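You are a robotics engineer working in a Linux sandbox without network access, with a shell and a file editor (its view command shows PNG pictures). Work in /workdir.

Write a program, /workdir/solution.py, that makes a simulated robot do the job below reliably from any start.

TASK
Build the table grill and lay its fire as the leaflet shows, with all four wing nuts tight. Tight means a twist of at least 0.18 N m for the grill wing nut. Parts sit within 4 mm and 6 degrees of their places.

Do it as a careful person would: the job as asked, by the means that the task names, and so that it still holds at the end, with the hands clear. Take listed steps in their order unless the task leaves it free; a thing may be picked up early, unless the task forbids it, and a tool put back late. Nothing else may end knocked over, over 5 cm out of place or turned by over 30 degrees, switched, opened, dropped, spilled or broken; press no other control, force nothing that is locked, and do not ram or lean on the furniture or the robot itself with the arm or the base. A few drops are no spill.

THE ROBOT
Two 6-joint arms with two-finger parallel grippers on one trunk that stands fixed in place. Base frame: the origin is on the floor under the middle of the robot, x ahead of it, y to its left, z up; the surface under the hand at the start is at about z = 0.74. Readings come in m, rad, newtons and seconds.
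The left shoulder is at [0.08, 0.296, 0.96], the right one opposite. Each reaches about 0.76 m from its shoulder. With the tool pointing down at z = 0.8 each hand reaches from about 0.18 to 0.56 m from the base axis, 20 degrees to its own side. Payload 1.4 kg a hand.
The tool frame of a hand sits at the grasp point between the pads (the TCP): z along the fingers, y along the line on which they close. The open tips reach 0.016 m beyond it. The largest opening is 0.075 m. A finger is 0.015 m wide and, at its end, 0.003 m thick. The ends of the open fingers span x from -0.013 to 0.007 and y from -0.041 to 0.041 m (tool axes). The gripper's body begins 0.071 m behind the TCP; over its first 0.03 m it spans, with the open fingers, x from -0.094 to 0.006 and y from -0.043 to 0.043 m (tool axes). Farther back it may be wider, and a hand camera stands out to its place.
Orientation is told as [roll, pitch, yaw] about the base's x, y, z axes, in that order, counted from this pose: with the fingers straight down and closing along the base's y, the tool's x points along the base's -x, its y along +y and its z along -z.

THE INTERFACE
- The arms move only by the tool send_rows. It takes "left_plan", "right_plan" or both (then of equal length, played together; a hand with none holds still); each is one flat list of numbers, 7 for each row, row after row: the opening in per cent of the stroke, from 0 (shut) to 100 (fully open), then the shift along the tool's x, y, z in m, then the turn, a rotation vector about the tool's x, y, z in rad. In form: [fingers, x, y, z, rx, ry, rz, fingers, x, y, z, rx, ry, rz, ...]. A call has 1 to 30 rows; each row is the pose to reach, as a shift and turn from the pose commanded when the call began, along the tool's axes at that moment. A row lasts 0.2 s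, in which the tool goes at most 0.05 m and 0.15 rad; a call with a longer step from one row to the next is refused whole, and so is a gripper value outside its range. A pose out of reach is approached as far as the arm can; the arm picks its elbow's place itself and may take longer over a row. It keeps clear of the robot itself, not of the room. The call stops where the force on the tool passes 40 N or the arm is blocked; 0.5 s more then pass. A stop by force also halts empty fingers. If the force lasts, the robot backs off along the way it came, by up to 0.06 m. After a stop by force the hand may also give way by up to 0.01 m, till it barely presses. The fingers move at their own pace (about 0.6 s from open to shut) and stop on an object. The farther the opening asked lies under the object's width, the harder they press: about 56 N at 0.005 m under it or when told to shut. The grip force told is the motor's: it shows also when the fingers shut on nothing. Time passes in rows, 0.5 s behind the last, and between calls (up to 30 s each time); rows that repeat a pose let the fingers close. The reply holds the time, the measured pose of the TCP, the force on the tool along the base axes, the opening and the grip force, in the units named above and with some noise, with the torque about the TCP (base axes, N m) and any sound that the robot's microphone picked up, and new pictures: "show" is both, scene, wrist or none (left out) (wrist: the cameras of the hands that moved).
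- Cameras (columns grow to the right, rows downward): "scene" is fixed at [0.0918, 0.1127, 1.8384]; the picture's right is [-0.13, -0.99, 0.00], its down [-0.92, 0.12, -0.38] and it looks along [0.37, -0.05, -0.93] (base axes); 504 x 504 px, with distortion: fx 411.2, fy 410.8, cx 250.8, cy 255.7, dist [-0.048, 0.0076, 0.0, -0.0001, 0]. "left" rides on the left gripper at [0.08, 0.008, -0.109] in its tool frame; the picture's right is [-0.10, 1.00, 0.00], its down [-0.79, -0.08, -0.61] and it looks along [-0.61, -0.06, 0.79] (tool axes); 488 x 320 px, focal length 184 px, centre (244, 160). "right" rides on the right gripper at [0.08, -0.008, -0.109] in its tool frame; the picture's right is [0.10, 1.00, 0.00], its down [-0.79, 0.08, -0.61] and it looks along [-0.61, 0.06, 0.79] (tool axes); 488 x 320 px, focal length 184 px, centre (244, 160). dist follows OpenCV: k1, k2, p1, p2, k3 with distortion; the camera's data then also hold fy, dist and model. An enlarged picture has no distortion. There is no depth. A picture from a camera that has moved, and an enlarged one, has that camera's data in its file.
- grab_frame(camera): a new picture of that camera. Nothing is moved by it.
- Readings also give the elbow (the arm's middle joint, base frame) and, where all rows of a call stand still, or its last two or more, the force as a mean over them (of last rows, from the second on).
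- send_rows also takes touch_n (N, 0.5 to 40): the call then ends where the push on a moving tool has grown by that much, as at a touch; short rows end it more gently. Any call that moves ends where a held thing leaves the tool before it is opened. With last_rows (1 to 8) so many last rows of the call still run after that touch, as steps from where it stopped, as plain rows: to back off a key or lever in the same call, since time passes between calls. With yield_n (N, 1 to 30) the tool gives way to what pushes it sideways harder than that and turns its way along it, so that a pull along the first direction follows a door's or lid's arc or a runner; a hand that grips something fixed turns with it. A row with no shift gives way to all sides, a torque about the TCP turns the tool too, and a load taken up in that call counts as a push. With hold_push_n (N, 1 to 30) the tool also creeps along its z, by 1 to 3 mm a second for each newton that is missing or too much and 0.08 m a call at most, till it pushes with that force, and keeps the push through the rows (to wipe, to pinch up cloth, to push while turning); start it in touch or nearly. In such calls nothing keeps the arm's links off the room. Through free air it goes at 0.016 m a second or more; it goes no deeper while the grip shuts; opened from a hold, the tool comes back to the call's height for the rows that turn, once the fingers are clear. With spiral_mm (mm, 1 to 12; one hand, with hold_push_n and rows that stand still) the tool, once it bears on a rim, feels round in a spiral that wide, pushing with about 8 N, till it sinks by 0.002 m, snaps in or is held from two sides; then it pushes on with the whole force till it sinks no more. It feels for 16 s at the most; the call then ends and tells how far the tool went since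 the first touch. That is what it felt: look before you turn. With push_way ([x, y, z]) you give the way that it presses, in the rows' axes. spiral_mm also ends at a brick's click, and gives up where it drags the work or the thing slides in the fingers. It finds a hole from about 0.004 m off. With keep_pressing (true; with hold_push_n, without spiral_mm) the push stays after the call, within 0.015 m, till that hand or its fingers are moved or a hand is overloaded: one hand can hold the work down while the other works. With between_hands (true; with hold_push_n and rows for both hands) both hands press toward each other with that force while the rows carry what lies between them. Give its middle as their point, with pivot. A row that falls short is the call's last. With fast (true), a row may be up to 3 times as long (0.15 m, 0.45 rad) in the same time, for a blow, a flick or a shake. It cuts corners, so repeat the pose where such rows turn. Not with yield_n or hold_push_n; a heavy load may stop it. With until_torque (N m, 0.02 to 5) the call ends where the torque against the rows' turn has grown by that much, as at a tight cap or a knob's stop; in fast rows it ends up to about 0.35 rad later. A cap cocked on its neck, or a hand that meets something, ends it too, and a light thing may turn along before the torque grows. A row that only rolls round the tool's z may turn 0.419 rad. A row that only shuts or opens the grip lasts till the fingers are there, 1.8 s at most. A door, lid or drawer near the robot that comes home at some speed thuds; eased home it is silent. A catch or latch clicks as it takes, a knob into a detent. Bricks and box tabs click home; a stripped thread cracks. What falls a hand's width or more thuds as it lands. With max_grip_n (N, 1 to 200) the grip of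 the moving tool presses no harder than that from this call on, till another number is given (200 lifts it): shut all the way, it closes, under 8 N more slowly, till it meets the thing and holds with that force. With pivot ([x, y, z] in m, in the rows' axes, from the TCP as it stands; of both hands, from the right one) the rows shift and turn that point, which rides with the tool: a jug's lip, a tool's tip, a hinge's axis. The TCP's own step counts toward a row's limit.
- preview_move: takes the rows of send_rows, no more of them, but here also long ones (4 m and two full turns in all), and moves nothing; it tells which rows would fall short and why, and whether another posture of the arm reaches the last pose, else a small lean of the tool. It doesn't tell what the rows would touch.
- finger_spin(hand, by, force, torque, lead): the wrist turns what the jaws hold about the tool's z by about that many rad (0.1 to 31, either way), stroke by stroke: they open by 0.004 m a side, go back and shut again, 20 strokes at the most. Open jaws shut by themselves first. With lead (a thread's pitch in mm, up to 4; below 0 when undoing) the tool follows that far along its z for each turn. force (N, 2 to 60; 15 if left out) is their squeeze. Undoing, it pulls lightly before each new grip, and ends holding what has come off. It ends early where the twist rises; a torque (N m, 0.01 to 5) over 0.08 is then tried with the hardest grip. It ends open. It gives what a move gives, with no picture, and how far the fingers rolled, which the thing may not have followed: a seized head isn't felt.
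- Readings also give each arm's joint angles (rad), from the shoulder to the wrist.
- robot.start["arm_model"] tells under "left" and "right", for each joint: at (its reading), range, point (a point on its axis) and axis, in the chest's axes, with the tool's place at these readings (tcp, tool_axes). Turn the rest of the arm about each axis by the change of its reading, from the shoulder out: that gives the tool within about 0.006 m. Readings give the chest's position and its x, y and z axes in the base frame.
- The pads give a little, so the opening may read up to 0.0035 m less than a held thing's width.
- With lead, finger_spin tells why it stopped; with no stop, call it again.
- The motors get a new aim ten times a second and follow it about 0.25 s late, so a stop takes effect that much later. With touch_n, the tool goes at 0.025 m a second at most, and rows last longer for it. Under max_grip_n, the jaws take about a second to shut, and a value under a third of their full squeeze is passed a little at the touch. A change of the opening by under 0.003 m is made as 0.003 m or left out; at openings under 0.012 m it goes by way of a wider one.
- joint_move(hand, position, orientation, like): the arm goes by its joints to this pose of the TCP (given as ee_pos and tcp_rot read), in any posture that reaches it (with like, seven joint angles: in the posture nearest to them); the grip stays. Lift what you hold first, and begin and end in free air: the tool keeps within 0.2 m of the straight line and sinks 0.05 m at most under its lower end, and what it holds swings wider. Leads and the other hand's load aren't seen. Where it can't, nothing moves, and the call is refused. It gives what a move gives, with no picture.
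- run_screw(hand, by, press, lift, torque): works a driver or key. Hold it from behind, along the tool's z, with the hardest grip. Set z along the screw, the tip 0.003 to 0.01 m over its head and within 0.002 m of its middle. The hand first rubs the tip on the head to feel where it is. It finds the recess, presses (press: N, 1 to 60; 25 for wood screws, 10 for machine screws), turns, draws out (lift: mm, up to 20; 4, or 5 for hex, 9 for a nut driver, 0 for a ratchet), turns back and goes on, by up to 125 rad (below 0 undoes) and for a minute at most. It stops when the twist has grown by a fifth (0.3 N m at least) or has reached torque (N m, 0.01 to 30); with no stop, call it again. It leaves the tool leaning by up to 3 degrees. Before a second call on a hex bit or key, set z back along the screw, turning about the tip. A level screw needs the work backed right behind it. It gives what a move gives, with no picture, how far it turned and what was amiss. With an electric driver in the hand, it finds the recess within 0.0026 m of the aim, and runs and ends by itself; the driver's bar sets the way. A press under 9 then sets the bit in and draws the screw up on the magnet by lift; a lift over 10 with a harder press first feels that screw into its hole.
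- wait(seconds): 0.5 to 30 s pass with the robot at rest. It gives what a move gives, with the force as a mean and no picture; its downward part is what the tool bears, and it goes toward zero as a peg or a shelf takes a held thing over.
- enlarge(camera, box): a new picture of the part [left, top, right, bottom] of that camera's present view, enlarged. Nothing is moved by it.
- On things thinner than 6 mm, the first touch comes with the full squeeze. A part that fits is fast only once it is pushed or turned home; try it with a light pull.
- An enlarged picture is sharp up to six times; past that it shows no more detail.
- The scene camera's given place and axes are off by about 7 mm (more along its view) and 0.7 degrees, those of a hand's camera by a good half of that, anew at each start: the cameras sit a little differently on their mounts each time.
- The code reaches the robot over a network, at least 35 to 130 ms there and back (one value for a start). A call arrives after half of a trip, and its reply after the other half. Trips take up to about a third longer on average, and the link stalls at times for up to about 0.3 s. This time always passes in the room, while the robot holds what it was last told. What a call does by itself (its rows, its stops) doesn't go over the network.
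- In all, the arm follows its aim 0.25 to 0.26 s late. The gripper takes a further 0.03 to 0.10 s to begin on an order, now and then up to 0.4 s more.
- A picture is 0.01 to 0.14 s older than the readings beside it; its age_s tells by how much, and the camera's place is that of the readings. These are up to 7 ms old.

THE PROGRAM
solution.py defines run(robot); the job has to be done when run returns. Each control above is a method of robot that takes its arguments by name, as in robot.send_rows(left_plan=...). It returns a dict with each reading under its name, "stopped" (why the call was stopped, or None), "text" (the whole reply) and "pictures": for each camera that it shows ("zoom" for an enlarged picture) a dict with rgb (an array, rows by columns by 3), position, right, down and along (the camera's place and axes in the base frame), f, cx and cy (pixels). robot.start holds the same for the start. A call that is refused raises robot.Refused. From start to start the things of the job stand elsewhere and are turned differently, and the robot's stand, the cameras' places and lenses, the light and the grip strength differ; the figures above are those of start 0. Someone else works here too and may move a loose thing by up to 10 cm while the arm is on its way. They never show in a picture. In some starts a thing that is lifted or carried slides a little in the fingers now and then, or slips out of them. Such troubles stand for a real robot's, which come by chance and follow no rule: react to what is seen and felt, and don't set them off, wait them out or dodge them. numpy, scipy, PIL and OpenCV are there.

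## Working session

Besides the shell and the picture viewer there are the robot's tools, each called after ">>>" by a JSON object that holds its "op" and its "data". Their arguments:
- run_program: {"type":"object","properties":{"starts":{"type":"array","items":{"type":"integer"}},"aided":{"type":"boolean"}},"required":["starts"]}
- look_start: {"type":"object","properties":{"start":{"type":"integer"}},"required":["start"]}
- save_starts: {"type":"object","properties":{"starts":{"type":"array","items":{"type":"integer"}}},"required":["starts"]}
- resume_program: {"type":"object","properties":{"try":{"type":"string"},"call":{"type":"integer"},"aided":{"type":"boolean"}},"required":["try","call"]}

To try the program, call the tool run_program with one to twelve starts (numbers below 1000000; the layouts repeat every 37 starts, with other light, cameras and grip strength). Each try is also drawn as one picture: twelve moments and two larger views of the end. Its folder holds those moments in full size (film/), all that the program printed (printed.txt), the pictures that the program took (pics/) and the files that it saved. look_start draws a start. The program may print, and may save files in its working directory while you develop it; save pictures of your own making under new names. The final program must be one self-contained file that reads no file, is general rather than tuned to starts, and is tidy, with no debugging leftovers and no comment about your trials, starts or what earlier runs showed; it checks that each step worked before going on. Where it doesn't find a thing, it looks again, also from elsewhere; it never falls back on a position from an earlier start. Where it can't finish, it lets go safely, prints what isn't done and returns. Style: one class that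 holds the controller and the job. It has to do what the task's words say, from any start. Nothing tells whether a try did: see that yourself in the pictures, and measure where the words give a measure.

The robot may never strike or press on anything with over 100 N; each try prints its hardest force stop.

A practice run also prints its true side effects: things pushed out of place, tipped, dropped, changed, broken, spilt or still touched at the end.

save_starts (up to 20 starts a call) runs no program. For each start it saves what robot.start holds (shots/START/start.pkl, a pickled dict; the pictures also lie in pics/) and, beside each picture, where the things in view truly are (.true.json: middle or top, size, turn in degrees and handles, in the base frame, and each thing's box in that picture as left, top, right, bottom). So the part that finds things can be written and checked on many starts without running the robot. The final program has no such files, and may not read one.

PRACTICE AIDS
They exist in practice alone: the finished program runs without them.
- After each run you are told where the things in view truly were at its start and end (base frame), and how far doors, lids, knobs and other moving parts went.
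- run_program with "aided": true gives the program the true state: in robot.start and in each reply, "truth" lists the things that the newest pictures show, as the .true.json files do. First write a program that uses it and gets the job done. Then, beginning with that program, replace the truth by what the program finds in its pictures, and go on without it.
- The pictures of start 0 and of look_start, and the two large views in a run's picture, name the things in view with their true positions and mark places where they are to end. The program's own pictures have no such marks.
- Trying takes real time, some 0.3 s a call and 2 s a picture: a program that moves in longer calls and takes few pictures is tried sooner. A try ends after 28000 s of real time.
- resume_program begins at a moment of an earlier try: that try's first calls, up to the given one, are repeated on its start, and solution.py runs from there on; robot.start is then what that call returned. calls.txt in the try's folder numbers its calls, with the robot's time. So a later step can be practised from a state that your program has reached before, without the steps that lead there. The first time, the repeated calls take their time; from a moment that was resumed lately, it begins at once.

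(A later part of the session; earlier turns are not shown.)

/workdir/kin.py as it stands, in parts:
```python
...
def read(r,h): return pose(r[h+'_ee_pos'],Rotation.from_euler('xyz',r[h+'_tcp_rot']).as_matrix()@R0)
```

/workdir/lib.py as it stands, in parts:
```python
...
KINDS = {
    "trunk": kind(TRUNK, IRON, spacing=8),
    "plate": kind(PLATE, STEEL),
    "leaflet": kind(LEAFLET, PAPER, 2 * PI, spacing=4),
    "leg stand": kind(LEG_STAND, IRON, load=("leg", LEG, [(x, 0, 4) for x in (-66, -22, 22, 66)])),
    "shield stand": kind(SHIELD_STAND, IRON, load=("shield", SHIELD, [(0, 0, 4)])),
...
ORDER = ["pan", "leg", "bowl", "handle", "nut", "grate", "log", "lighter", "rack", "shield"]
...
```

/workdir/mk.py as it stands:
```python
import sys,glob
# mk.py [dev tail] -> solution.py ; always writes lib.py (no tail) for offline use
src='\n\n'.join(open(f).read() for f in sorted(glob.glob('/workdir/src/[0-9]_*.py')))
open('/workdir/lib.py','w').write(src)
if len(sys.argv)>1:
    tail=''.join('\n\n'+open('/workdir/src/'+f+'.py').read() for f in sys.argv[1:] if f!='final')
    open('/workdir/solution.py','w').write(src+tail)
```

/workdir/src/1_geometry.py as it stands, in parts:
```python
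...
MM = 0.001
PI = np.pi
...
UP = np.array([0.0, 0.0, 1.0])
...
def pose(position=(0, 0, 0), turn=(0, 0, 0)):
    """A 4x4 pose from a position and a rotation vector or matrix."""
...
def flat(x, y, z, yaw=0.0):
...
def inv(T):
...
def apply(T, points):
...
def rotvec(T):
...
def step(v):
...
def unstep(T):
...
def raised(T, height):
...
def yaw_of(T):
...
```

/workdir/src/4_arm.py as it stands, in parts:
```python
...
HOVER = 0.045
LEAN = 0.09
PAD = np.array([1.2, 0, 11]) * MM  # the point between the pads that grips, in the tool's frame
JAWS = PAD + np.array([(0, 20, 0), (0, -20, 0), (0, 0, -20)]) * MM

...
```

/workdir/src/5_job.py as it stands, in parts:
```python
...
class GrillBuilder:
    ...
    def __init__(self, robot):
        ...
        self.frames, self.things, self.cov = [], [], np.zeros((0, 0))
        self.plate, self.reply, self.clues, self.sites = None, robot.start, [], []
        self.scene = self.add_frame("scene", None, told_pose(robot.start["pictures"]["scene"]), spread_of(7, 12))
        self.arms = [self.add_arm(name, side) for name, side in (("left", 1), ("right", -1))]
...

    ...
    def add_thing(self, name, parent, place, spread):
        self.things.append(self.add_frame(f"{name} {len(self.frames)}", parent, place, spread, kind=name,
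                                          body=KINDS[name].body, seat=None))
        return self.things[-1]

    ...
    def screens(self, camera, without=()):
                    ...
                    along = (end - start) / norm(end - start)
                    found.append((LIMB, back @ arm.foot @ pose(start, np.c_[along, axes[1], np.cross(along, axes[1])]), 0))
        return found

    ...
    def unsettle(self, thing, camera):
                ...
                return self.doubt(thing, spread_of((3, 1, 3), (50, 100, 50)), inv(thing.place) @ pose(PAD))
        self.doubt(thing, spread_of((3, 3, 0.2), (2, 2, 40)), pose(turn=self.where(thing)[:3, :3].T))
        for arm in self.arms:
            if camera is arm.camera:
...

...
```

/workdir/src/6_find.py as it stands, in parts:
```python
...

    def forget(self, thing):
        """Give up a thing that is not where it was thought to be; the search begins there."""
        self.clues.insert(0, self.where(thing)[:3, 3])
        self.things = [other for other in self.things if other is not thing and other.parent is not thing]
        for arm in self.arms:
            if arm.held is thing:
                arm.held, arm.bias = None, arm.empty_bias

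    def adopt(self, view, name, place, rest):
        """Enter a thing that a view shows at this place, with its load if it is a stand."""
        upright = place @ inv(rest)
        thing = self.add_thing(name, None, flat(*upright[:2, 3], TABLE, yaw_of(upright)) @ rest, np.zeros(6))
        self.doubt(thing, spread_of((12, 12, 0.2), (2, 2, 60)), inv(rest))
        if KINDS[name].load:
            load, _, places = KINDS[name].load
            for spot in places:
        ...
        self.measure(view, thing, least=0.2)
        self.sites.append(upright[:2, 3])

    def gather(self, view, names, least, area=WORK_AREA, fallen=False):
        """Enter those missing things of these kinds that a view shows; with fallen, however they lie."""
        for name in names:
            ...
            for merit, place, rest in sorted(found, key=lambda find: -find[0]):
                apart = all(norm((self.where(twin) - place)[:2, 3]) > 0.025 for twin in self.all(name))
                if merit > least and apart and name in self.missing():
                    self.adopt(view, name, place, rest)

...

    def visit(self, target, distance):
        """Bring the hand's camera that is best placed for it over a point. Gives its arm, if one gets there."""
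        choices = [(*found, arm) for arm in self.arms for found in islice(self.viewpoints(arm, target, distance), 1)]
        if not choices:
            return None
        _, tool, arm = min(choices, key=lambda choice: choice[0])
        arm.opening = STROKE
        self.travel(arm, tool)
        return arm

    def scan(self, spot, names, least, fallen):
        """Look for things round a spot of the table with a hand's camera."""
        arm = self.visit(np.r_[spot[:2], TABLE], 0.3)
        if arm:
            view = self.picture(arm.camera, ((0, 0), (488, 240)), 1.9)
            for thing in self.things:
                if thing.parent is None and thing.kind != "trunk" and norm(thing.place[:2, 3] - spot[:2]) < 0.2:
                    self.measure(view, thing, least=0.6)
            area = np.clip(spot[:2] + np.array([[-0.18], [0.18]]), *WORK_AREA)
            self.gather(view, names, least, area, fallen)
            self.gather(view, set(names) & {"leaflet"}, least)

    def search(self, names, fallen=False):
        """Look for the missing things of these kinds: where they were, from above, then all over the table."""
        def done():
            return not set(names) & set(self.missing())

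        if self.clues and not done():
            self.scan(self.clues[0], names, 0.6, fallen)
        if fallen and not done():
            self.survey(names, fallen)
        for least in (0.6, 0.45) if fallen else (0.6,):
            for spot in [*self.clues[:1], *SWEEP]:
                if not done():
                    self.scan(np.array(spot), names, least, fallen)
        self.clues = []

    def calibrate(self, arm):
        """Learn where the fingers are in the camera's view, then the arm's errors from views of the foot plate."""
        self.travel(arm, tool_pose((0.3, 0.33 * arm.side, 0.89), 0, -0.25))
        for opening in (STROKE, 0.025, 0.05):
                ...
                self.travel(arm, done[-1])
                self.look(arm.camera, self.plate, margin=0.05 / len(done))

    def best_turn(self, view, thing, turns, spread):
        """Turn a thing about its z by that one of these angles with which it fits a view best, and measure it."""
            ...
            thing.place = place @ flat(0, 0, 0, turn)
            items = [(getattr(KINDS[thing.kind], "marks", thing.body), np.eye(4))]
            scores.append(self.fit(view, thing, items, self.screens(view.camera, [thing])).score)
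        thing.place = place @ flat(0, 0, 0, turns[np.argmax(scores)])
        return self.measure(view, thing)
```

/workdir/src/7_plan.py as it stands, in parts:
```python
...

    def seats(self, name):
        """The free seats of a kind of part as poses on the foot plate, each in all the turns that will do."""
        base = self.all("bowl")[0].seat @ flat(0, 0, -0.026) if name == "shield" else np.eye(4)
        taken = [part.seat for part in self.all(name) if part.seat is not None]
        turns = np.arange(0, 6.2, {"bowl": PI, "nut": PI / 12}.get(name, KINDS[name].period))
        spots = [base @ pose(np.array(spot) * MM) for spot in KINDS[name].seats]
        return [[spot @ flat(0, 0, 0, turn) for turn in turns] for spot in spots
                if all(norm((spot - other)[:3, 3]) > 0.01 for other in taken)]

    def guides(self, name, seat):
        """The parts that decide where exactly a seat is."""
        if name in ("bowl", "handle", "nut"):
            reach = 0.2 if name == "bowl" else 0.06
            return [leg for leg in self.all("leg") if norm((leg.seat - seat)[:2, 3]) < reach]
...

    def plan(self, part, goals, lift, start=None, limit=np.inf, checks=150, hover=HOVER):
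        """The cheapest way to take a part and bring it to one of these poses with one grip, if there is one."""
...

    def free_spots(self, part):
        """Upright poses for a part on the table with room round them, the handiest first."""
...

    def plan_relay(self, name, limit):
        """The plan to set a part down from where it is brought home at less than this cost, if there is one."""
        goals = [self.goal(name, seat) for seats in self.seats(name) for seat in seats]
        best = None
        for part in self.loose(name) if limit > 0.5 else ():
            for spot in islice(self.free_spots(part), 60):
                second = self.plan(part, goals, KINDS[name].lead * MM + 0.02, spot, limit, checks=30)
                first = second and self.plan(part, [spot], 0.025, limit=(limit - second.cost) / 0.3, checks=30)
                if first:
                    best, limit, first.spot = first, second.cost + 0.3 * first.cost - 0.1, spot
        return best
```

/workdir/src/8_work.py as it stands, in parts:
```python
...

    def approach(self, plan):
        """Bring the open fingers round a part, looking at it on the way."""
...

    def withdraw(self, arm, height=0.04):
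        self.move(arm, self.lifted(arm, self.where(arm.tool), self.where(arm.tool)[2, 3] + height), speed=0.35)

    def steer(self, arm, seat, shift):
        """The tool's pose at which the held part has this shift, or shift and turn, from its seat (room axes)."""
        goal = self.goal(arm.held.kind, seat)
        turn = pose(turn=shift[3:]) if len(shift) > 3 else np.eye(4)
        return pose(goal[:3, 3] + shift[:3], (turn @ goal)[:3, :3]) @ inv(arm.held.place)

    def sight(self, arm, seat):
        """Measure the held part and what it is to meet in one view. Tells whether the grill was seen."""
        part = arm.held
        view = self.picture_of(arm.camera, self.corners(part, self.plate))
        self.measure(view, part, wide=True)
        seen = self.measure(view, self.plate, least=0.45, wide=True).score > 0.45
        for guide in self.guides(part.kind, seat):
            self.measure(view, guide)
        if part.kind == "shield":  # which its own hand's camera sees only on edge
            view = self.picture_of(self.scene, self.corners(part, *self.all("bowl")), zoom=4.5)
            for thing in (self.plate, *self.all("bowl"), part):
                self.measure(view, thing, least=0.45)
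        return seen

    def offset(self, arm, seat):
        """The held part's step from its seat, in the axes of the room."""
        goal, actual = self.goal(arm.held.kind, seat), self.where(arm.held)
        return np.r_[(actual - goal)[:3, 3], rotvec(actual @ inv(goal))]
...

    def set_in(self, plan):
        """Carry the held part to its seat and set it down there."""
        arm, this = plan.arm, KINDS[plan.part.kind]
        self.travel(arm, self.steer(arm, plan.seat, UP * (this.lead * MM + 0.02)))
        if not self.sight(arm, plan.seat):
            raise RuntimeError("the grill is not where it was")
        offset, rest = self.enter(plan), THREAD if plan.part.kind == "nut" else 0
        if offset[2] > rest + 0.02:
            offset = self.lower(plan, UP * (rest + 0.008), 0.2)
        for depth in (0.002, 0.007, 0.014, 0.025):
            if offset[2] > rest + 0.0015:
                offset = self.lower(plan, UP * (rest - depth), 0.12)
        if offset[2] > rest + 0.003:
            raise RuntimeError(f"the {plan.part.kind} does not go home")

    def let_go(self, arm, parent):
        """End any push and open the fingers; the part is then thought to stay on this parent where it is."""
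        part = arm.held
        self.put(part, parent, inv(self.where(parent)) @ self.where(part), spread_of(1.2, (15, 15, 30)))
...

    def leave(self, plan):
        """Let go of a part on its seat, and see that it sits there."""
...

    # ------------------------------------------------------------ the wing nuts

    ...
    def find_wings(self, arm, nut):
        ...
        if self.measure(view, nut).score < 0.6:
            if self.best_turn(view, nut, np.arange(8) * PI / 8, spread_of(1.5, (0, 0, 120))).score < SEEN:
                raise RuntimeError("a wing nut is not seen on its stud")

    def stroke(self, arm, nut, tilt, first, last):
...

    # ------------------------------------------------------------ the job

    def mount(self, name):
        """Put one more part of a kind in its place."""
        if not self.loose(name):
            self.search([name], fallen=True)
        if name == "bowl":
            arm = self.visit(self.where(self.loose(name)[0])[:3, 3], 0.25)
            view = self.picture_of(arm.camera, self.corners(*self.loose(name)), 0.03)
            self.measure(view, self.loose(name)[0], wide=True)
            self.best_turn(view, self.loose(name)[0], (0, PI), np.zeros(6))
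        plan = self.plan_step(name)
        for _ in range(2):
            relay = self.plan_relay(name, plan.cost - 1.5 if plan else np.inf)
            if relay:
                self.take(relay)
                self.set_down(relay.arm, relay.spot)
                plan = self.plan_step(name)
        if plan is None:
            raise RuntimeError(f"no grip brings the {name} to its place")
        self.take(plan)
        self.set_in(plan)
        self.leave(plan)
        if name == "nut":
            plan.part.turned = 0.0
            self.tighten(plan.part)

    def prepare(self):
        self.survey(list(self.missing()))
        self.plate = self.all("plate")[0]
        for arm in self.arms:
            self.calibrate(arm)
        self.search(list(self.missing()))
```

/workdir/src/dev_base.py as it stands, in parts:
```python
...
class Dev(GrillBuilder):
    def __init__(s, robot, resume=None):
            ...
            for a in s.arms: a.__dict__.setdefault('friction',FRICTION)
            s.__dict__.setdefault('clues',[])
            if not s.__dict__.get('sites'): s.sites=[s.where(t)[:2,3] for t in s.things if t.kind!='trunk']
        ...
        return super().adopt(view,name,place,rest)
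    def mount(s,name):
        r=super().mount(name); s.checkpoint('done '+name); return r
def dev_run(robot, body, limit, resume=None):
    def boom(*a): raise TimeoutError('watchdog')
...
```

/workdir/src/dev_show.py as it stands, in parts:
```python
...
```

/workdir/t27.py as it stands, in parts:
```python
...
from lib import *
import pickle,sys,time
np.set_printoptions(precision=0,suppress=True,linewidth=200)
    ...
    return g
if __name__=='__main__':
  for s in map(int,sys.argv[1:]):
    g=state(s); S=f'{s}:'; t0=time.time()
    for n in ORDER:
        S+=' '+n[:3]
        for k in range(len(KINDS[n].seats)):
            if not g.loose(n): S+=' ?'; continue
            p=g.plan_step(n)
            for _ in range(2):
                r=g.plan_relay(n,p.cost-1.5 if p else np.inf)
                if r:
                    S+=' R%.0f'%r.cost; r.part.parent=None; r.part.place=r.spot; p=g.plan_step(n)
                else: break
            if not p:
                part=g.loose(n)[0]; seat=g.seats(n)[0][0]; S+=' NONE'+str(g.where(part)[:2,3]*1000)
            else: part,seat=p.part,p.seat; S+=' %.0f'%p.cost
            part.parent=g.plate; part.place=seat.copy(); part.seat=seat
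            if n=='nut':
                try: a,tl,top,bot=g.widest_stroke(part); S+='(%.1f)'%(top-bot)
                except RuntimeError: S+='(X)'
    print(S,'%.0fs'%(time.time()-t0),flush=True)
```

```bash
cd /workdir; python3 - <<'E'
def sub(f,a,b,n=1):
    s=open('src/'+f).read(); assert s.count(a)>=1,(f,a); open('src/'+f,'w').write(s.replace(a,b,n))
def cut(f,a,b,new):
    s=open('src/'+f).read(); i=s.index(a); j=s.index(b,i) if b else len(s); open('src/'+f,'w').write(s[:i]+new+s[j:])
# ---- job
sub('5_job.py','''        self.plate, self.reply, self.clues, self.sites = None, robot.start, [], []
''','''        self.plate, self.reply = None, robot.start
        self.sites, self.clues, self.phantoms, self.tried = [], [], [], []
''')
sub('5_job.py','''body=KINDS[name].body, seat=None))''','''body=KINDS[name].body, seat=None, turned=0.0, tight=False))''')
sub('5_job.py','''                    found.append((LIMB, back @ arm.foot @ pose(start, np.c_[along, axes[1], np.cross(along, axes[1])]), 0))
''','''                    limb = pose(start, np.c_[along, axes[1], np.cross(along, axes[1])])
                    found.append((LIMB, back @ arm.foot @ limb, 0))
''')
sub('5_job.py','''        self.doubt(thing, spread_of((3, 3, 0.2), (2, 2, 40)), pose(turn=self.where(thing)[:3, :3].T))
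''','''        spread = spread_of(2, 50) if thing.parent else spread_of((3, 3, 0.2), (2, 2, 40))
        self.doubt(thing, spread, pose(turn=self.where(thing)[:3, :3].T))
''')
# ---- find
cut('6_find.py','    def forget(','    def adopt(','''    def forget(self, thing):
        """Give up a thing that is not where it was thought to be; the search begins there."""
        if thing.parent and KINDS[getattr(thing.parent, "kind", "plate")].load:
            thing = thing.parent if len(self.group(thing.parent)) > len(KINDS[thing.kind].seats) else thing
        self.clues.insert(0, self.where(thing)[:3, 3])
        self.things = [other for other in self.things if other is not thing and other.parent is not thing]
        for arm in self.arms:
            if arm.held is thing:
                arm.held, arm.bias = None, arm.empty_bias

    def distance(self, point):
        """How far a point is from the nearer arm's foot."""
        return min(norm(point[:2] - arm.foot[:2, 3]) for arm in self.arms)

''')
sub('6_find.py','''        self.sites.append(upright[:2, 3])
''','''        self.sites.append(upright[:2, 3])
        if name == "plate":
            self.plate = thing
''')
sub('6_find.py','''                apart = all(norm((self.where(twin) - place)[:2, 3]) > 0.025 for twin in self.all(name))
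                if merit > least and apart and name in self.missing():
''','''                taken = [self.where(twin) for twin in self.all(name) + self.phantoms if twin.kind == name]
                apart = all(norm((other - place)[:2, 3]) > 0.025 for other in taken)
                near = name == "leaflet" or self.distance(place[:3, 3]) < 0.7 + KINDS[name].body.high[:2].max()
                if merit > least and apart and near and name in self.missing():
''')
cut('6_find.py','    def visit(','    def calibrate(','''    def visit(self, target, distance):
        """Bring the free hand's camera that is best placed for it over a point. Gives its arm, if one gets there."""
        choices = [(*found, arm) for arm in self.arms if not arm.held
                   for found in islice(self.viewpoints(arm, target, distance), 1)]
        if not choices:
            return None
        _, tool, arm = min(choices, key=lambda choice: choice[0])
        arm.opening = STROKE
        self.travel(arm, tool)
        return arm

    def scan(self, spot, names=(), least=0.6, fallen=False):
        """Check the things round a spot of the table with a hand's camera, and look for missing ones there."""
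        arm = self.visit(np.r_[spot[:2], TABLE], 0.3)
        if not arm:
            return
        view = self.picture(arm.camera, ((0, 0), (488, 240)), 1.9)
        near = [thing for thing in self.things if thing.parent is None and thing.kind != "trunk"
                and norm(thing.place[:2, 3] - spot[:2]) < 0.2]
        for thing in near:
            fit = self.measure(view, thing, least=0.55, wide=thing.kind in ORDER)
            if thing.kind in ORDER and fit.score < 0.35 and len(fit.points) > 20:
                self.forget(thing)
                names = [*names, thing.kind]
        area = np.clip(spot[:2] + np.array([[-0.18], [0.18]]), *WORK_AREA)
        self.gather(view, names, least, area, fallen)
        self.gather(view, set(names) & {"leaflet"}, least)

    def search(self, names, fallen=False, sweeps=(0.6,)):
        """Look for the missing things of these kinds: where they were, from above, then all over the table."""
        def done():
            return not set(names) & set(self.missing())

        clues = self.clues[:2]
        for spot in clues:
            if not done():
                self.scan(spot, names, 0.6, fallen)
        if clues and not done():
            self.survey(names, fallen)
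        for least in sweeps:
            for spot in [*clues, *SWEEP]:
                if not done():
                    self.scan(np.array(spot), names, least, fallen)
        self.clues = []

    def find_plate(self):
        """Find the foot plate again, with all that stands on it, after it has been shifted."""
        place = self.where(self.plate)
        arm = self.visit(place[:3, 3], 0.32)
        view = self.picture_of(arm.camera if arm else self.scene, self.corners(self.plate), 0.12)
        screens = self.screens(view.camera, self.group(self.plate))
        area = place[:2, 3] + np.array([[-0.13], [0.13]])
        spots = [spot for _, spot in recognise(view, self.where(view.camera), "plate", screens, area)]
        for spot in [*spots, place]:
            yaw = yaw_of(place) + wrap(yaw_of(spot) - yaw_of(place), PI)
            self.put(self.plate, None, flat(*spot[:2, 3], TABLE, yaw), spread_of((5, 5, 0.2), (2, 2, 40)))
            if self.measure(view, self.plate, least=0.55).score > 0.55:
                return
        raise RuntimeError("the foot plate is not found again")

''')
sub('6_find.py','''                self.look(arm.camera, self.plate, margin=0.05 / len(done))
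''','''                if self.look(arm.camera, self.plate, margin=0.05 / len(done)).score < SEEN:
                    self.find_plate()
''')
sub('6_find.py','''            items = [(getattr(KINDS[thing.kind], "marks", thing.body), np.eye(4))]
            scores.append(self.fit(view, thing, items, self.screens(view.camera, [thing])).score)
''','''            scores.append(self.fit(view, thing, [(thing.body, np.eye(4))], self.screens(view.camera, [thing])).score)
''')
# ---- plan
cut('7_plan.py','    def plan(','    def free_spots(','''    def plan(self, part, goals, lift, start=None, limit=np.inf, checks=150, known=None):
        """The cheapest way to take a part and bring it to one of these poses with one grip, if there is one."""
        takes, holds, widths, costs = grips_of(part.kind)
        start = self.where(part) if start is None else start
        picks, places = start @ takes, np.array(goals)[:, None] @ holds
        totals = np.array([costs + self.distrust(arm, picks) + self.strain(arm, picks, HOVER)
                           + 1.5 * self.strain(arm, places, lift) for arm in self.arms])
        others, best, known = self.cloud(part), None, {} if known is None else known
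        checks += len(known)

        def room(tool, width, at, height):
            key = tuple(np.r_[tool.ravel(), width].round(4))
            if key not in known:
                near = others[norm(others - tool[:3, 3]) < 0.26]
                known[key] = self.best_opening(tool, width, np.vstack([near, apply(at, part.body.cloud)]), height)
            return known[key]

        for index in np.argsort(totals, axis=None):
            side, goal, grip = np.unravel_index(index, totals.shape)
            cost = totals[side, goal, grip]
            if cost >= limit or len(known) > checks:
                break
            first, opening = room(picks[grip], widths[grip], start, HOVER)
            if first > 0.001:
                second, release = room(places[goal, grip], widths[grip], goals[goal], lift)
                cost += 300 * ((0.005 - np.array([first, second])).clip(0)).sum()
                if second > 0.001 and cost < limit:
                    limit, best = cost, Bag(arm=self.arms[side], part=part, goal=goal, take=takes[grip], cost=cost,
                                            hold=holds[grip], width=widths[grip], opening=opening, release=release)
        return best

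    def distrust(self, arm, tools):
        """The cost of these tool poses for being like the ones that have led to trouble."""
        return sum(np.exp(-((tools - tool)[:, :3] ** 2 * (5, 5, 5, 1000)).sum((1, 2)))
                   for other, tool in self.tried if other is arm)

    def shield_fits(self, seat):
        """Whether the wind shield can be brought to the pockets of a bowl on this seat."""
        goal = self.goal("bowl", seat) @ pose(np.subtract(KINDS["shield"].seats[0], KINDS["bowl"].seats[0]) * MM)
        return all(self.plan(part, [goal, goal @ flat(0, 0, 0, PI)], 0.04, limit=9) for part in self.all("shield"))

    def plan_step(self, name):
        """The plan for the hardest of a kind's free seats, with the part that suits it best."""
        plans = []
        for seats in self.seats(name):
            goals, best = [self.goal(name, seat) for seat in seats], None
            for part in self.loose(name):
                best = self.plan(part, goals, KINDS[name].lead * MM + 0.02, limit=best.cost if best else np.inf) or best
            if best:
                best.seat = seats[best.goal]
                plans.append(best)
        return max(plans, key=lambda plan: plan.cost, default=None)

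''')
cut('7_plan.py','    def seats(','    def guides(','''    def seats(self, name):
        """The free seats of a kind of part as poses on the foot plate, each in all the turns that will do."""
        base = self.all("bowl")[0].seat @ flat(0, 0, -0.026) if name == "shield" else np.eye(4)
        taken = [part.seat for part in self.all(name) if part.seat is not None]
        turns = np.arange(0, 6.2, PI / 12 if name == "nut" else KINDS[name].period)
        spots = [base @ pose(np.array(spot) * MM) for spot in KINDS[name].seats]
        spots = [spot for spot in spots if all(norm((spot - other)[:3, 3]) > 0.01 for other in taken)]
        if name == "bowl" and spots:  # its pockets go to the back unless the arms cannot work there
            back = 0 if self.where(self.plate)[0, 1] > 0 else PI
            turns = [back if self.shield_fits(spots[0] @ flat(0, 0, 0, back)) else back + PI]
        return [[spot @ flat(0, 0, 0, turn) for turn in turns] for spot in spots]

''')
cut('7_plan.py','    def plan_relay(',None,'''    def plan_relay(self, name, limit):
        """The plan to set a part down from where it is brought home at less than this cost, if there is one."""
        goals = [self.goal(name, seat) for seats in self.seats(name) for seat in seats]
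        best = None
        for part in self.loose(name) if limit > 0.5 and name != "shield" else ():
            known = {}
            alone = self.plan(part, [self.where(part)], 0, known=known)
            for spot in islice(self.free_spots(part), 72 if alone else 0):
                if len(known) < 700:
                    first = self.plan(part, [spot], 0.025, limit=limit / 0.3, checks=30, known=known)
                    rest = first and limit - 0.3 * first.cost
                    second = first and self.plan(part, goals, KINDS[name].lead * MM + 0.02, spot, rest, 30, known)
                    if second:
                        best, limit, first.spot = first, second.cost + 0.3 * first.cost - 0.3, spot
        return best

    def shifts(self, part):
        """Shifts over the table that bring a part nearer to an arm or away from the trunk, the best first."""
        def awkward(point):
            return max(self.distance(point) - 0.44, 0) + 3 * max(0.232 - point[0], 0)

        start, choices = self.where(part), []
        others, fixed = self.cloud(part), self.cloud(*(t for t in self.things if t.kind in ORDER and not t.parent))
        for way in ring(1.0):
            toll = 0
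            for length in np.arange(0.01, 0.16, 0.01):
                shift = np.r_[way * length, 0]
                back = inv(pose(shift) @ start)
                if clearance(part.body, apply(back, fixed)) < 0.003:
                    break
                room = clearance(part.body, apply(back, others), 0.012)
                toll = toll if room > 0.002 else 0.2
                gain = awkward(start[:3, 3]) - awkward(start[:3, 3] + shift)
                if gain > 0.012:
                    choices.append((toll + 0.1 * length - gain - 2 * room, shift))
        return [shift for _, shift in sorted(choices, key=lambda choice: choice[0])]

    def plan_drag(self, part):
        """The arm, the tool's pose on a part (in its frame) and the shift with which to draw it to a handier place."""
        start, others, own = self.where(part), self.cloud(part), self.cloud()
        points = apply(start, np.reshape(KINDS[part.kind].presses, (-1, 3)) * MM)
        if start[2, 2] < 0.99:
            points = [np.r_[self.corners(part).mean(0)[:2], apply(start, part.body.cloud)[:, 2].max()]]
        choices = []
        for arm, point in product(self.arms, points):
            ways = np.arctan2(*(point - arm.foot[:3, 3])[1::-1]), PI
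            for way, lean, roll in product(ways, (0, 0.2, 0.4, 0.6, 0.8, 0.9, 1.0), np.arange(4) * PI / 2):
                tool = pressing(point, way, lean, roll)
                room = leeway(self.posture(arm, np.array([raised(tool, 0.025), raised(tool, -PRESS)]))).min()
                if room > 0.04:
                    cost = lean ** 2 + 3 * max(0.25 - room, 0) + 5 * norm((point - start[:3, 3])[:2])
                    choices.append((cost + self.distrust(arm, tool[None]), arm, tool))
        choices = [(arm, tool) for _, arm, tool in sorted(choices, key=lambda choice: np.sum(choice[0]))[:150]
                   if hand_clearance(raised(tool, 0.004), 0, own) > 0.002]
        for shift, (arm, tool) in product(self.shifts(part)[:40], choices[:12]):
            tools = [pose(shift * share) @ tool for share in np.linspace(0, 1, 5)]
            if leeway(self.posture(arm, np.array(tools))).min() > 0.04:
                if all(hand_clearance(raised(tool, 0.002), 0, others) > 0.002 for tool in tools):
                    return Bag(arm=arm, part=part, take=inv(start) @ tool, shift=shift, opening=0)
        return None
''')
sub('4_arm.py','LEAN = 0.09\n','LEAN = 0.09\nPRESS = 0.028  # how far under a part\'s top the fingers are aimed to draw it along\n')
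# ---- work
cut('8_work.py','    def approach(','    def withdraw(','''    def approach(self, plan, heights=(0.022, 0.0)):
        """Bring the fingers to a part by these heights, looking at it on the way."""
        arm, part = plan.arm, plan.part
        planned = self.where(part)
        arm.opening = plan.opening
        self.tried.append((arm, planned @ plan.take))
        self.travel(arm, raised(planned @ plan.take, heights[0] + HOVER / 2))
        for height in (*heights, None):
            stand = part.parent if part.parent is not self.plate else None
            view = self.picture_of(arm.camera, self.corners(part, stand or part), 0.01 + (height or 0))
            if part.parent:
                self.measure(view, part.parent, least=0.45, wide=True)
            if self.measure(view, part, wide=True).score < SEEN:
                self.forget(part)
                raise RuntimeError(f"the {part.kind} is not where it was")
            if norm(self.corners(part) - apply(planned, part.body.box)).max() > 0.016 and height:
                raise RuntimeError(f"the {part.kind} lies elsewhere than planned")
            if height is not None:
                self.move(arm, raised(self.where(part) @ plan.take, height))
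        self.settle(arm, raised(self.where(part) @ plan.take, heights[-1]), JAWS, 0.0014, tries=4)

    def grasp(self, plan, squeeze):
        arm, part = plan.arm, plan.part
        actual = inv(self.where(arm.tool)) @ self.where(part)
        self.set_fingers(arm, 0, max_grip_n=squeeze)
        wedge = 0.03 * norm(rotvec(inv(plan.take) @ plan.hold))
        if not max(plan.width - 0.0045, 0.0008) < arm.width < plan.width + wedge + 0.003:
            self.set_fingers(arm, plan.opening)
            self.unsettle(part, arm.camera)
            raise RuntimeError(f"the fingers missed the {part.kind}")
        # The pads centre the part and square it up; along them it stays where it was.
        slide = unstep(pose(-PAD) @ actual @ plan.hold @ pose(PAD)) * (1, 0, 1, 0, 1, 0)
        place = pose(PAD) @ step(slide) @ pose(-PAD) @ inv(plan.hold)
        self.put(part, arm.tool, place, spread_of((1.2, 0.6, 1), (40, 60, 25)), inv(place) @ pose(PAD))
        arm.held, arm.empty_bias, arm.release = part, arm.bias, plan.release

    def take(self, plan):
        """Grip a part and lift it. One that is taken aslant from a stand is held lightly till it is out."""
        arm, part, squeeze = plan.arm, plan.part, KINDS[plan.part.kind].squeeze
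        lightly = part.parent is not None and not np.allclose(plan.take, plan.hold)
        self.approach(plan)
        self.grasp(plan, 12 if lightly else squeeze)
        part.seat = None
        self.move(arm, raised(self.where(arm.tool), HOVER), speed=0.35, learn=0.8)
        if lightly:
            self.set_fingers(arm, 0, max_grip_n=squeeze)
        if self.look(arm.camera, part).score < 0.4:
            raise RuntimeError(f"the {part.kind} is not seen in the fingers")

    def drag(self, plan):
        """Draw a part over the table with the shut fingers pressing on its top."""
        arm, part = plan.arm, plan.part
        self.approach(plan, (0.006,))
        start = self.where(arm.tool)
        low = raised(self.where(part) @ plan.take, -PRESS)
        path = np.r_[self.straight(arm, low), self.straight(arm, pose(plan.shift * 1.1) @ low, low)]
        self.drive(arm, path[leeway(path) > 0], 0.15, learn=0)
        part.place = flat(*(self.where(arm.tool) - start)[:2, 3], 0) @ part.place
        self.doubt(part, spread_of((6, 6, 0), (0, 0, 120)), pose(turn=part.place[:3, :3].T))
        self.withdraw(arm, 0.03)
        if self.look(arm.camera, part, 0.03).score < SEEN:
            self.forget(part)
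        self.scan(part.place[:3, 3], [part.kind])

''')
cut('8_work.py','    def steer(','    def sight(','''    def steer(self, arm, seat, shift):
        """The tool's pose at which the held part has this shift from its seat."""
        return pose(shift) @ self.goal(arm.held.kind, seat) @ inv(arm.held.place)

''')
cut('8_work.py','    def set_in(','    def let_go(','''    def set_in(self, plan):
        """Carry the held part to its seat and set it down there."""
        arm, name = plan.arm, plan.part.kind
        for _ in range(2):
            self.travel(arm, self.steer(arm, plan.seat, UP * (KINDS[name].lead * MM + 0.02)))
            if self.sight(arm, plan.seat):
                break
            self.find_plate()
        offset, rest = self.enter(plan), THREAD if name == "nut" else 0
        if offset[2] > rest + 0.02:
            offset = self.lower(plan, UP * (rest + 0.008), 0.2)
        for depth, over in ((0.002, 0.0015), (0.007, 0.0015), (0.014, 0.002), (0.025, 0.003)):
            if offset[2] > rest + over and norm(offset[:2]) < 0.0035:
                offset = self.lower(plan, UP * (rest - depth), 0.12)
        if abs(offset[2] - rest) > 0.003 or norm(offset[:2]) > 0.0035:
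            raise RuntimeError(f"the {name} does not go home")

''')
cut('8_work.py','    def leave(','    # ------------------------------------------------------------ the wing nuts','''    def put_aside(self, arm):
        """Set the held part down on the free spot that its grip reaches best."""
        spots = list(islice(self.free_spots(arm.held), 200))
        tools, cloud = np.reshape(spots, (-1, 4, 4)) @ inv(arm.held.place), self.cloud(arm.held)
        costs = self.strain(arm, tools, 0.025)
        for i in np.argsort(costs):
            if costs[i] < np.inf and hand_clearance(tools[i], arm.release, cloud) > 0.001:
                return self.set_down(arm, spots[i])
        raise RuntimeError(f"there is no room to set the {arm.held.kind} down")

    def leave(self, plan):
        """Let go of a part on its seat, and see that it sits there."""
        arm, part = plan.arm, plan.part
        self.let_go(arm, self.plate)
        part.seat, part.turned, part.tight = plan.seat, 0.0, False
        part.place = flat(*part.place[:2, 3], plan.seat[2, 3] + THREAD * (part.kind == "nut"), yaw_of(part.place))
        self.withdraw(arm)
        if not self.sitting(arm, [part]):
            self.inspect([part])

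    def sitting(self, arm, parts):
        """Those of these parts that a hand's camera clearly sees on their seats."""
        view = self.picture_of(arm.camera, self.corners(*parts, self.plate))
        self.measure(view, self.plate, least=0.45, wide=True)
        for part in parts:
            part.score = self.measure(view, part, wide=True).score
        return [part for part in parts if part.score > 0.62 and not self.astray(part)]

    def astray(self, part):
        """Whether a part is farther from its seat than it may be, with a margin for the error of seeing."""
        off = inv(self.goal(part.kind, part.seat)) @ self.where(part)
        centre, turn = part.body.box.mean(0), rotvec(off) * (1, 1, part.kind not in ("nut", "lighter"))
        shift = apply(off, centre) - centre
        if part.kind == "nut":
            shift[2] = max(shift[2] - THREAD, 0)
        return norm(shift) > 0.0032 or norm(turn) > 0.085

    def inspect(self, parts):
        """Look at seated parts from above; one that is off its seat, or gone, counts as loose again."""
        for distance in (0.22, 0.27):
            arm = parts and self.visit(self.corners(*parts).mean(0), distance)
            if arm:
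                good = self.sitting(arm, parts)
                parts = [part for part in parts if part not in good]
        for part in parts:
            if part.score < 0.45:
                self.forget(part)
            elif self.astray(part):
                part.seat = None
            else:
                continue
            raise RuntimeError(f"the {part.kind} does not sit in its place")

''')
cut('8_work.py','    # ------------------------------------------------------------ the job',None,'''    # ------------------------------------------------------------ the job

    def prepare(self):
        """Find the things and learn the errors of the arms and the cameras."""
        self.survey(list(self.missing()))
        self.search(["plate"], sweeps=(0.6, 0.45))
        if not self.plate:
            raise RuntimeError("the foot plate is not found")
        for arm in self.arms:
            self.calibrate(arm)
        self.search(list(self.missing()))

    def find_pockets(self, bowl):
        """See from near by on which side the bowl has its pockets."""
        arm = self.visit(self.where(bowl)[:3, 3], 0.25) or self.visit(self.where(bowl)[:3, 3], 0.32)
        view = self.picture_of(arm.camera if arm else self.scene, self.corners(bowl), 0.03)
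        self.measure(view, bowl, wide=True)
        if self.best_turn(view, bowl, (0, PI), np.zeros(6)).score < SEEN:
            self.forget(bowl)
            raise RuntimeError("the bowl is not where it was")

    def bring_nearer(self, name):
        """Draw one of the parts that no grip reaches to a better place; pass over one that is out of all reach."""
        for part in self.loose(name):
            plan = part.parent is None and self.plan_drag(part)
            if plan:
                return self.drag(plan)
        for part in self.loose(name):
            self.phantoms += [part] * (part.parent is None and self.distance(part.place[:3, 3]) > 0.66)
            self.forget(part)
        raise RuntimeError(f"no grip brings the {name} to its place")

    def mount(self, plan):
        """Take a part and put it in its place, trying anew from above if it does not go in."""
        self.take(plan)
        for left in range(6 if plan.part.kind == "shield" else 2)[::-1]:
            try:
                self.set_in(plan)
                break
            except RuntimeError:
                if not (left and plan.arm.held):
                    raise
                self.withdraw(plan.arm, KINDS[plan.part.kind].lead * MM + 0.01)
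        self.leave(plan)

    def advance(self, name):
        """Do the next piece of work in the step for a kind of part. Tells whether the step is done."""
        seated = [part for part in self.all(name) if part.seat is not None]
        slack = [part for part in seated if name == "nut" and not part.tight]
        if slack:
            self.tighten(slack[0])
        elif len(seated) == len(KINDS[name].seats):
            self.inspect(self.all("log") + seated if name == "lighter" else [])
            return True
        elif not self.loose(name):
            self.search([name, *(f"{name} stand" for _ in {f"{name} stand"} & set(KINDS))], True, (0.6, 0.45))
            if not self.loose(name):
                raise RuntimeError(f"the {name} is not found")
        else:
            if name == "bowl":
                self.find_pockets(self.loose(name)[0])
            plan = self.plan_step(name)
            relay = self.plan_relay(name, plan.cost - 1.5 if plan else np.inf)
            if relay:
                self.take(relay)
                self.set_down(relay.arm, relay.spot)
            elif plan:
                self.mount(plan)
            else:
                self.bring_nearer(name)
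            self.tried = []
        return False

    def recover(self):
        """After a trouble: free the hands, lift them clear, and look for what has gone astray."""
        for arm in self.arms:
            if arm.held:
                self.withdraw(arm, 0.02)
                self.put_aside(arm)
            elif not arm.parked:
                self.set_fingers(arm, max(arm.opening, arm.width + 0.01))
                self.withdraw(arm, 0.03)
        self.search(list(self.missing()), True, sweeps=())

    def build(self):
        """Work through the leaflet. Gives the steps that are not done."""
        left, troubles, troubled, ready = ORDER, 0, False, False
        for _ in range(150):
            try:
                if troubled:
                    self.recover()
                troubled = False
                if not ready:
                    self.prepare()
                    ready = True
                # A step whose part has left its seat again is taken up anew.
                undone = [name for name in ORDER if name in left or self.loose(name) or name in self.missing()]
                if self.advance(undone[0]):
                    left, troubles = undone[1:], 0
            except (RuntimeError, ValueError, self.robot.Refused) as trouble:
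                print(f"Trouble: {trouble}")
                troubles, troubled = troubles + 1, True
            if not left or troubles > 12:
                break
        return left

    def finish(self):
        """Set down what a hand may still hold, and take both hands clear."""
        for arm, action in product(self.arms, (self.put_aside, self.park)):
            try:
                if arm.held or action == self.park:
                    action(arm)
            except (RuntimeError, ValueError, self.robot.Refused) as trouble:
                print(f"Trouble: {trouble}")


def run(robot):
    builder = GrillBuilder(robot)
    left = builder.build()
    builder.finish()
    print(f"Not done: {', '.join(left)}." if left else "The grill is built and its fire is laid.")
''')
E
grep -n "plan.grip\|plan.hover\|\.grip\b" src/*.py
```

```text
src/dev_base.py:68:        show(s,plan); super().take(plan); s.log('  held',unstep(pose(-PAD)@plan.part.place@plan.grip@pose(PAD))*1000,'w%.1f'%(plan.arm.width*1000))
src/dev_show.py:2:    T=d.where(plan.part)@plan.grip; U=(d.goal(plan.part.kind,plan.seat) if hasattr(plan,'seat') else plan.spot)@plan.grip
src/dev_show.py:3:    d.log('PLAN',plan.part.name,plan.arm.name,'cost %.1f'%plan.cost,'seat',plan.seat[:2,3]*1000 if hasattr(plan,'seat') else 'table','pad',apply(plan.grip,PAD)*1000,'tilt %.0f'%np.degrees(np.arcsin(-T[2,0])),'yaws %.0f %.0f'%(np.degrees(yaw_of(T@DOWN)),np.degrees(yaw_of(U@DOWN))),'%.0f %.0f'%(plan.opening*1000,plan.release*1000))
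src/dev_x1.py:2:    T=d.where(plan.part)@plan.grip; U=d.goal(plan.part.kind,plan.seat)@plan.grip
src/dev_x1.py:3:    d.log('PLAN',plan.part.name,plan.arm.name,'cost %.1f'%plan.cost,'seat',plan.seat[:3,3]*1000,'pad',apply(plan.grip,PAD)*1000,'tilt %.0f'%np.degrees(np.arcsin(-T[2,0])),'yaws %.0f %.0f'%(np.degrees(yaw_of(T@DOWN)),np.degrees(yaw_of(U@DOWN))),plan.opening,plan.release)
```

```bash
cd /workdir; cat > ed.py <<'E'
def sub(f,a,b,n=1):
    s=open('/workdir/src/'+f).read(); assert s.count(a)>=1,(f,a); open('/workdir/src/'+f,'w').write(s.replace(a,b,n))
def cut(f,a,b,new):
    s=open('/workdir/src/'+f).read(); i=s.index(a); j=s.index(b,i) if b else len(s); open('/workdir/src/'+f,'w').write(s[:i]+new+s[j:])
E
python3 - <<'E'
from ed import *
sub('8_work.py','''self.search([name, *(f"{name} stand" for _ in {f"{name} stand"} & set(KINDS))], True, (0.6, 0.45))''','''self.search([other for other in self.missing() if other.startswith(name)], True, (0.6, 0.45))''')
sub('7_plan.py','''        return sum(np.exp(-((tools - tool)[:, :3] ** 2 * (5, 5, 5, 1000)).sum((1, 2)))
''','''        return sum(np.exp(-((tools - tool) ** 2 * (5, 5, 5, 1000)).sum((-1, -2)))
''')
sub('7_plan.py','self.distrust(arm, tool[None])','self.distrust(arm, tool)')
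sub('7_plan.py','key=lambda choice: np.sum(choice[0]))','key=lambda choice: choice[0])')
sub('8_work.py','''        for _ in range(2):
            self.travel(arm, self.steer(arm, plan.seat, UP * (KINDS[name].lead * MM + 0.02)))
            if self.sight(arm, plan.seat):
                break
            self.find_plate()
''','''        self.travel(arm, self.steer(arm, plan.seat, UP * (KINDS[name].lead * MM + 0.02)))
        if not self.sight(arm, plan.seat):
            self.find_plate()
            raise RuntimeError("the grill is not where it was")
''')
sub('8_work.py','''        if self.look(arm.camera, part).score < 0.4:
            raise RuntimeError(f"the {part.kind} is not seen in the fingers")
''','''        self.see_held(self.picture_of(arm.camera, self.corners(part)), part)

    def see_held(self, view, part):
        """Measure a part in the fingers, in which it may have swung round. Gives the score."""
        score = self.measure(view, part, wide=True).score
        if score < 0.45:
            places = [pose(PAD, (0, swing, 0)) @ pose(-PAD) @ part.place for swing in np.arange(-5, 6) * 0.25]
            score = self.best_of(view, part, places, spread_of(2, 60)).score
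        return score
''')
cut('8_work.py','    def sight(','    def offset(','''    def sight(self, arm, seat):
        """Measure the held part and what it is to meet in one view. Tells whether the grill was seen."""
        part = arm.held
        view = self.picture_of(arm.camera, self.corners(part, self.plate))
        score = self.see_held(view, part)
        seen = self.measure(view, self.plate, least=0.45, wide=True).score > 0.45
        for guide in self.guides(part.kind, seat):
            self.measure(view, guide)
        if part.kind == "shield":  # which its own hand's camera sees only on edge
            view = self.picture_of(self.scene, self.corners(part, *self.all("bowl")), zoom=4.5)
            scores = [self.measure(view, thing, least=0.45).score for thing in (self.plate, *self.all("bowl"), part)]
            score = max(score, scores[-1])
        if score < 0.4:
            raise RuntimeError(f"the {part.kind} is not seen in the fingers")
        return seen

''')
cut('6_find.py','    def best_turn(',None,'''    def best_of(self, view, thing, places, spread):
        """Measure a thing from that one of these places from which it fits a view best; if none does, it stays."""
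        before, fits = (thing.place, self.cov.copy()), []
        self.doubt(thing, spread)
        for thing.place in places:
            fits.append(self.fit(view, thing, [(thing.body, np.eye(4))], self.screens(view.camera, [thing])))
        most = max(len(fit.points) for fit in fits)
        thing.place = places[np.argmax([fit.score * min(len(fit.points), 0.5 * most) for fit in fits])]
        fit = self.measure(view, thing)
        if fit.score < SEEN:
            thing.place, self.cov = before
        return fit
''')
sub('8_work.py','''            if self.best_turn(view, nut, np.arange(8) * PI / 8, spread_of(1.5, (0, 0, 120))).score < SEEN:
                raise RuntimeError("a wing nut is not seen on its stud")
''','''            places = [nut.place @ flat(0, 0, 0, turn) for turn in np.arange(8) * PI / 8]
            if self.best_of(view, nut, places, spread_of(1.5, (0, 0, 120))).score < SEEN:
                self.withdraw(arm, 0.025)
                self.inspect([nut])
                raise RuntimeError("a wing nut was lost from sight")
''')
sub('8_work.py','''self.best_turn(view, bowl, (0, PI), np.zeros(6)).score''','''self.best_of(view, bowl, [bowl.place, bowl.place @ flat(0, 0, 0, PI)], np.zeros(6)).score''')
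cut('6_find.py','''        if thing.parent and KINDS[getattr''','        self.clues.insert','''        if thing.parent in self.all(f"{thing.kind} stand") and len(self.group(thing.parent)) > len(self.all(thing.kind)):
            thing = thing.parent
''')
sub('dev_base.py','plan.grip','plan.hold',9); sub('dev_show.py','T=d.where(plan.part)@plan.grip','T=d.where(plan.part)@plan.take'); sub('dev_show.py','plan.grip','plan.hold',9)
sub('dev_show.py',"'%.0f %.0f'%(plan.opening*1000,plan.release*1000))","'%.0f %.0f'%(plan.opening*1000,plan.release*1000),'lean %.2f'%rotvec(inv(plan.hold)@plan.take)[0],'from',d.where(plan.part)[:2,3]*1000)")
sub('dev_base.py','''    def mount(s,name):
        r=super().mount(name); s.checkpoint('done '+name); return r
''','''    def advance(s,name):
        try: r=super().advance(name)
        except Exception as e:
            s.log('TROUBLE',name,repr(e)[:200],[f.name for f in traceback.extract_tb(e.__traceback__)][2:]); raise
        s.checkpoint(('DONE ' if r else 'piece ')+name); return r
    def recover(s):
        try: super().recover()
        except Exception as e:
            s.log('TROUBLE in recover',repr(e)[:200],[f.name for f in traceback.extract_tb(e.__traceback__)][2:]); raise
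        s.checkpoint('recovered')
    def prepare(s):
        if getattr(s,'prepared',0): return
        super().prepare(); s.prepared=1; s.checkpoint('prepared %s'%s.missing())
    def set_in(s,plan):
        try: super().set_in(plan)
        except Exception as e: s.log('  set_in failed',repr(e)[:200]); raise
    def forget(s,t): s.log('FORGET',t.name,s.where(t)[:3,3]*1000); super().forget(t)
    def scan(s,spot,*a,**k): s.log('  scan',np.array(spot[:2])*1000); super().scan(spot,*a,**k)
    def sitting(s,arm,parts):
        r=super().sitting(arm,parts); s.log('  sitting',[(p.kind,round(p.score,2),p in r) for p in parts]); return r
    def drag(s,plan):
        a=s.where(plan.part); T=a@plan.take
        s.log('DRAG',plan.part.name,plan.arm.name,a[:2,3]*1000,'by',plan.shift*1000,'z',T[:3,2]*100,'x',T[:3,0]*100); super().drag(plan)
        s.log('  dragged',[(s.where(p)-a)[:2,3]*1000 for p in s.loose(plan.part.kind)],'%.0f'%np.degrees(wrap(yaw_of(plan.part.place)-yaw_of(a))))
''')
sub('dev_base.py',"s.__dict__.setdefault('clues',[])","[s.__dict__.setdefault(k,[]) for k in('clues','tried','phantoms')]; s.prepared=1")
E
grep -n "SimpleNamespace" src/1_geometry.py
```

```text
9:from types import SimpleNamespace as Bag
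```

```bash
cd /workdir; python3 mk.py; python3 - <<'E'
s=open('t27.py').read(); i=s.index("if __name__")
s=s[:i]+'''if __name__=='__main__':
  only=os.environ.get('ONLY')
  for s in map(int,sys.argv[1:]):
    g=state(s); S=f'{s}:'; t0=time.time()
    for n in ORDER:
        S+=' '+n[:3]
        for k in range(len(KINDS[n].seats)):
            if not g.loose(n): S+=' ?'; continue
            p=None
            for _ in range(7 if not only or n in only else 0):
                p=g.plan_step(n); r=g.plan_relay(n,p.cost-1.5 if p else np.inf)
                if r: S+=' R%.0f'%r.cost; r.part.parent=None; r.part.place=r.spot; continue
                if p: break
                d=[x for x in (g.plan_drag(q) for q in g.loose(n) if q.parent is None) if x]
                if not d: break
                d=d[0]; S+=' D%s%s'%(d.shift[:2]*1000,'%.0f'%np.degrees(np.arccos(-(d.part.place@d.take)[2,2]))); d.part.place=pose(d.shift)@d.part.place
            if not p:
                part=g.loose(n)[0]; seat=g.seats(n)[0][0]
                if not only or n in only: S+=' NONE'+str(g.where(part)[:2,3]*1000)
            else:
                part,seat=p.part,p.seat; S+=' %.0f'%p.cost; l=abs(rotvec(inv(p.hold)@p.take)[0])
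                if l>.01: S+='L%.0f'%(l/LEAN)
            if n=='bowl' and (g.where(g.plate)@seat)[0,1]<0: S+='(near)'
            part.parent=g.plate; part.place=seat.copy(); part.seat=seat
    print(S,'%.0fs'%(time.time()-t0),flush=True)
'''
open('t27.py','w').write(s.replace('import pickle,sys,time','import pickle,sys,time,os'))
E
export OMP_NUM_THREADS=1 OPENBLAS_NUM_THREADS=1 ONLY="bowl handle grate log shield"; timeout 500 python3 t27.py 2 5 6 7 8 9 10 11 12 > /tmp/a.txt 2>&1 & timeout 500 python3 t27.py 14 15 16 17 18 19 21 22 23 24 > /tmp/b.txt 2>&1; wait; cat /tmp/a.txt /tmp/b.txt | sed 's/  */ /g'
```

```text
2: pan leg bow 1 han 2 1 nut gra R5 2 log R1 1 R1 0 R1 0 lig rac shi 3L1 7s
5: pan leg bow 0 han D[ 46. -19.]23 1 D[ 23. -55.]11 D[ 14. -14.]0 R1 3 nut ? gra R3 2 log 0 0 2 lig rac shi 0 10s
6: pan leg bow R9 0 han 3 1 nut gra R3 2 log R0 2 R0 1 D[-129. 54.]23 R0 0 lig rac shi 7L3 12s
7: pan leg bow R1 0 han 1 1 nut gra D[-92. 38.]34 R5 2 log 0 0 1 lig rac shi 3L1 5s
8: pan leg bow 1(near) han 2 R1 1 nut gra 6 log R1 1 R1 0 R0 0 lig rac shi 10L3 9s
9: pan leg bow 0 han 2 2 nut gra D[-70. 0.]11 D[ -54. -129.]0 NONE[ 457. -268.] log R0 0 R0 0 D[ 0. 150.]23 R4 0 lig rac shi 1 13s
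10: pan leg bow R4 0 han 2 2 nut gra 6 log R0 2 2 R2 1 lig rac shi 7L2 7s
11: pan leg bow 0 han 1 R2 1 nut gra 2 log 0 0 R6 0 lig rac shi 1 4s
12: pan leg bow 0 han 1 1 nut gra 2 log 1 0 R6 0 lig rac shi 2L1 2s
14: pan leg bow R2 0 han 1 1 nut ? ? gra D[-78. -78.]11 D[-11. -28.]0 NONE[ 500. -245.] log 1 2 R0 0 lig rac shi 0 10s
15: pan leg bow 1L1 han 1 1 nut gra 3 log 1 0 R6 0 lig rac shi 3L1 3s
16: pan leg bow R3 R3 0 han 1 1 nut gra D[-120. 0.]23 3 log 1 0 R5 0 lig rac shi 4L1 7s
17: pan leg bow 18L1 han 1 1 nut gra D[-139. -57.]52 D[-46. -19.]23 D[-14. -14.]11 D[-92. -38.]11 NONE[ 499. -301.] log R0 0 R0 0 R0 0 lig rac shi 6L3 13s
18: pan leg bow 2L1 han 1 R1 1 nut gra R6 2 log R1 1 R4 0 D[-139. -57.]46 R2 0 lig rac shi 1 11s
19: pan leg bow 0 han 1 R1 1 nut gra R4 6 log R0 0 R0 0 R0 0 lig rac shi 1 14s
21: pan leg bow R2 1 han 1 1 nut gra D[-65. -27.]23 6 log R2 1 R2 0 R3 0 lig rac shi 3L1 12s
22: pan leg bow 0 han 1 1 nut gra R2 4 log R0 0 R0 0 R1 0 lig rac shi 1 12s
23: pan leg bow 0 han R1 R1 1 D[-15. -37.]11 D[ -0. -110.]11 NONE[ 485. -182.] nut gra 2 log 0 R1 0 R3 0 lig rac shi 2L1 13s
24: pan leg bow R1 0 han 1 1 nut ? ? gra D[-129. -54.]34 3 log 2 1 1 lig rac shi 3 5s
```

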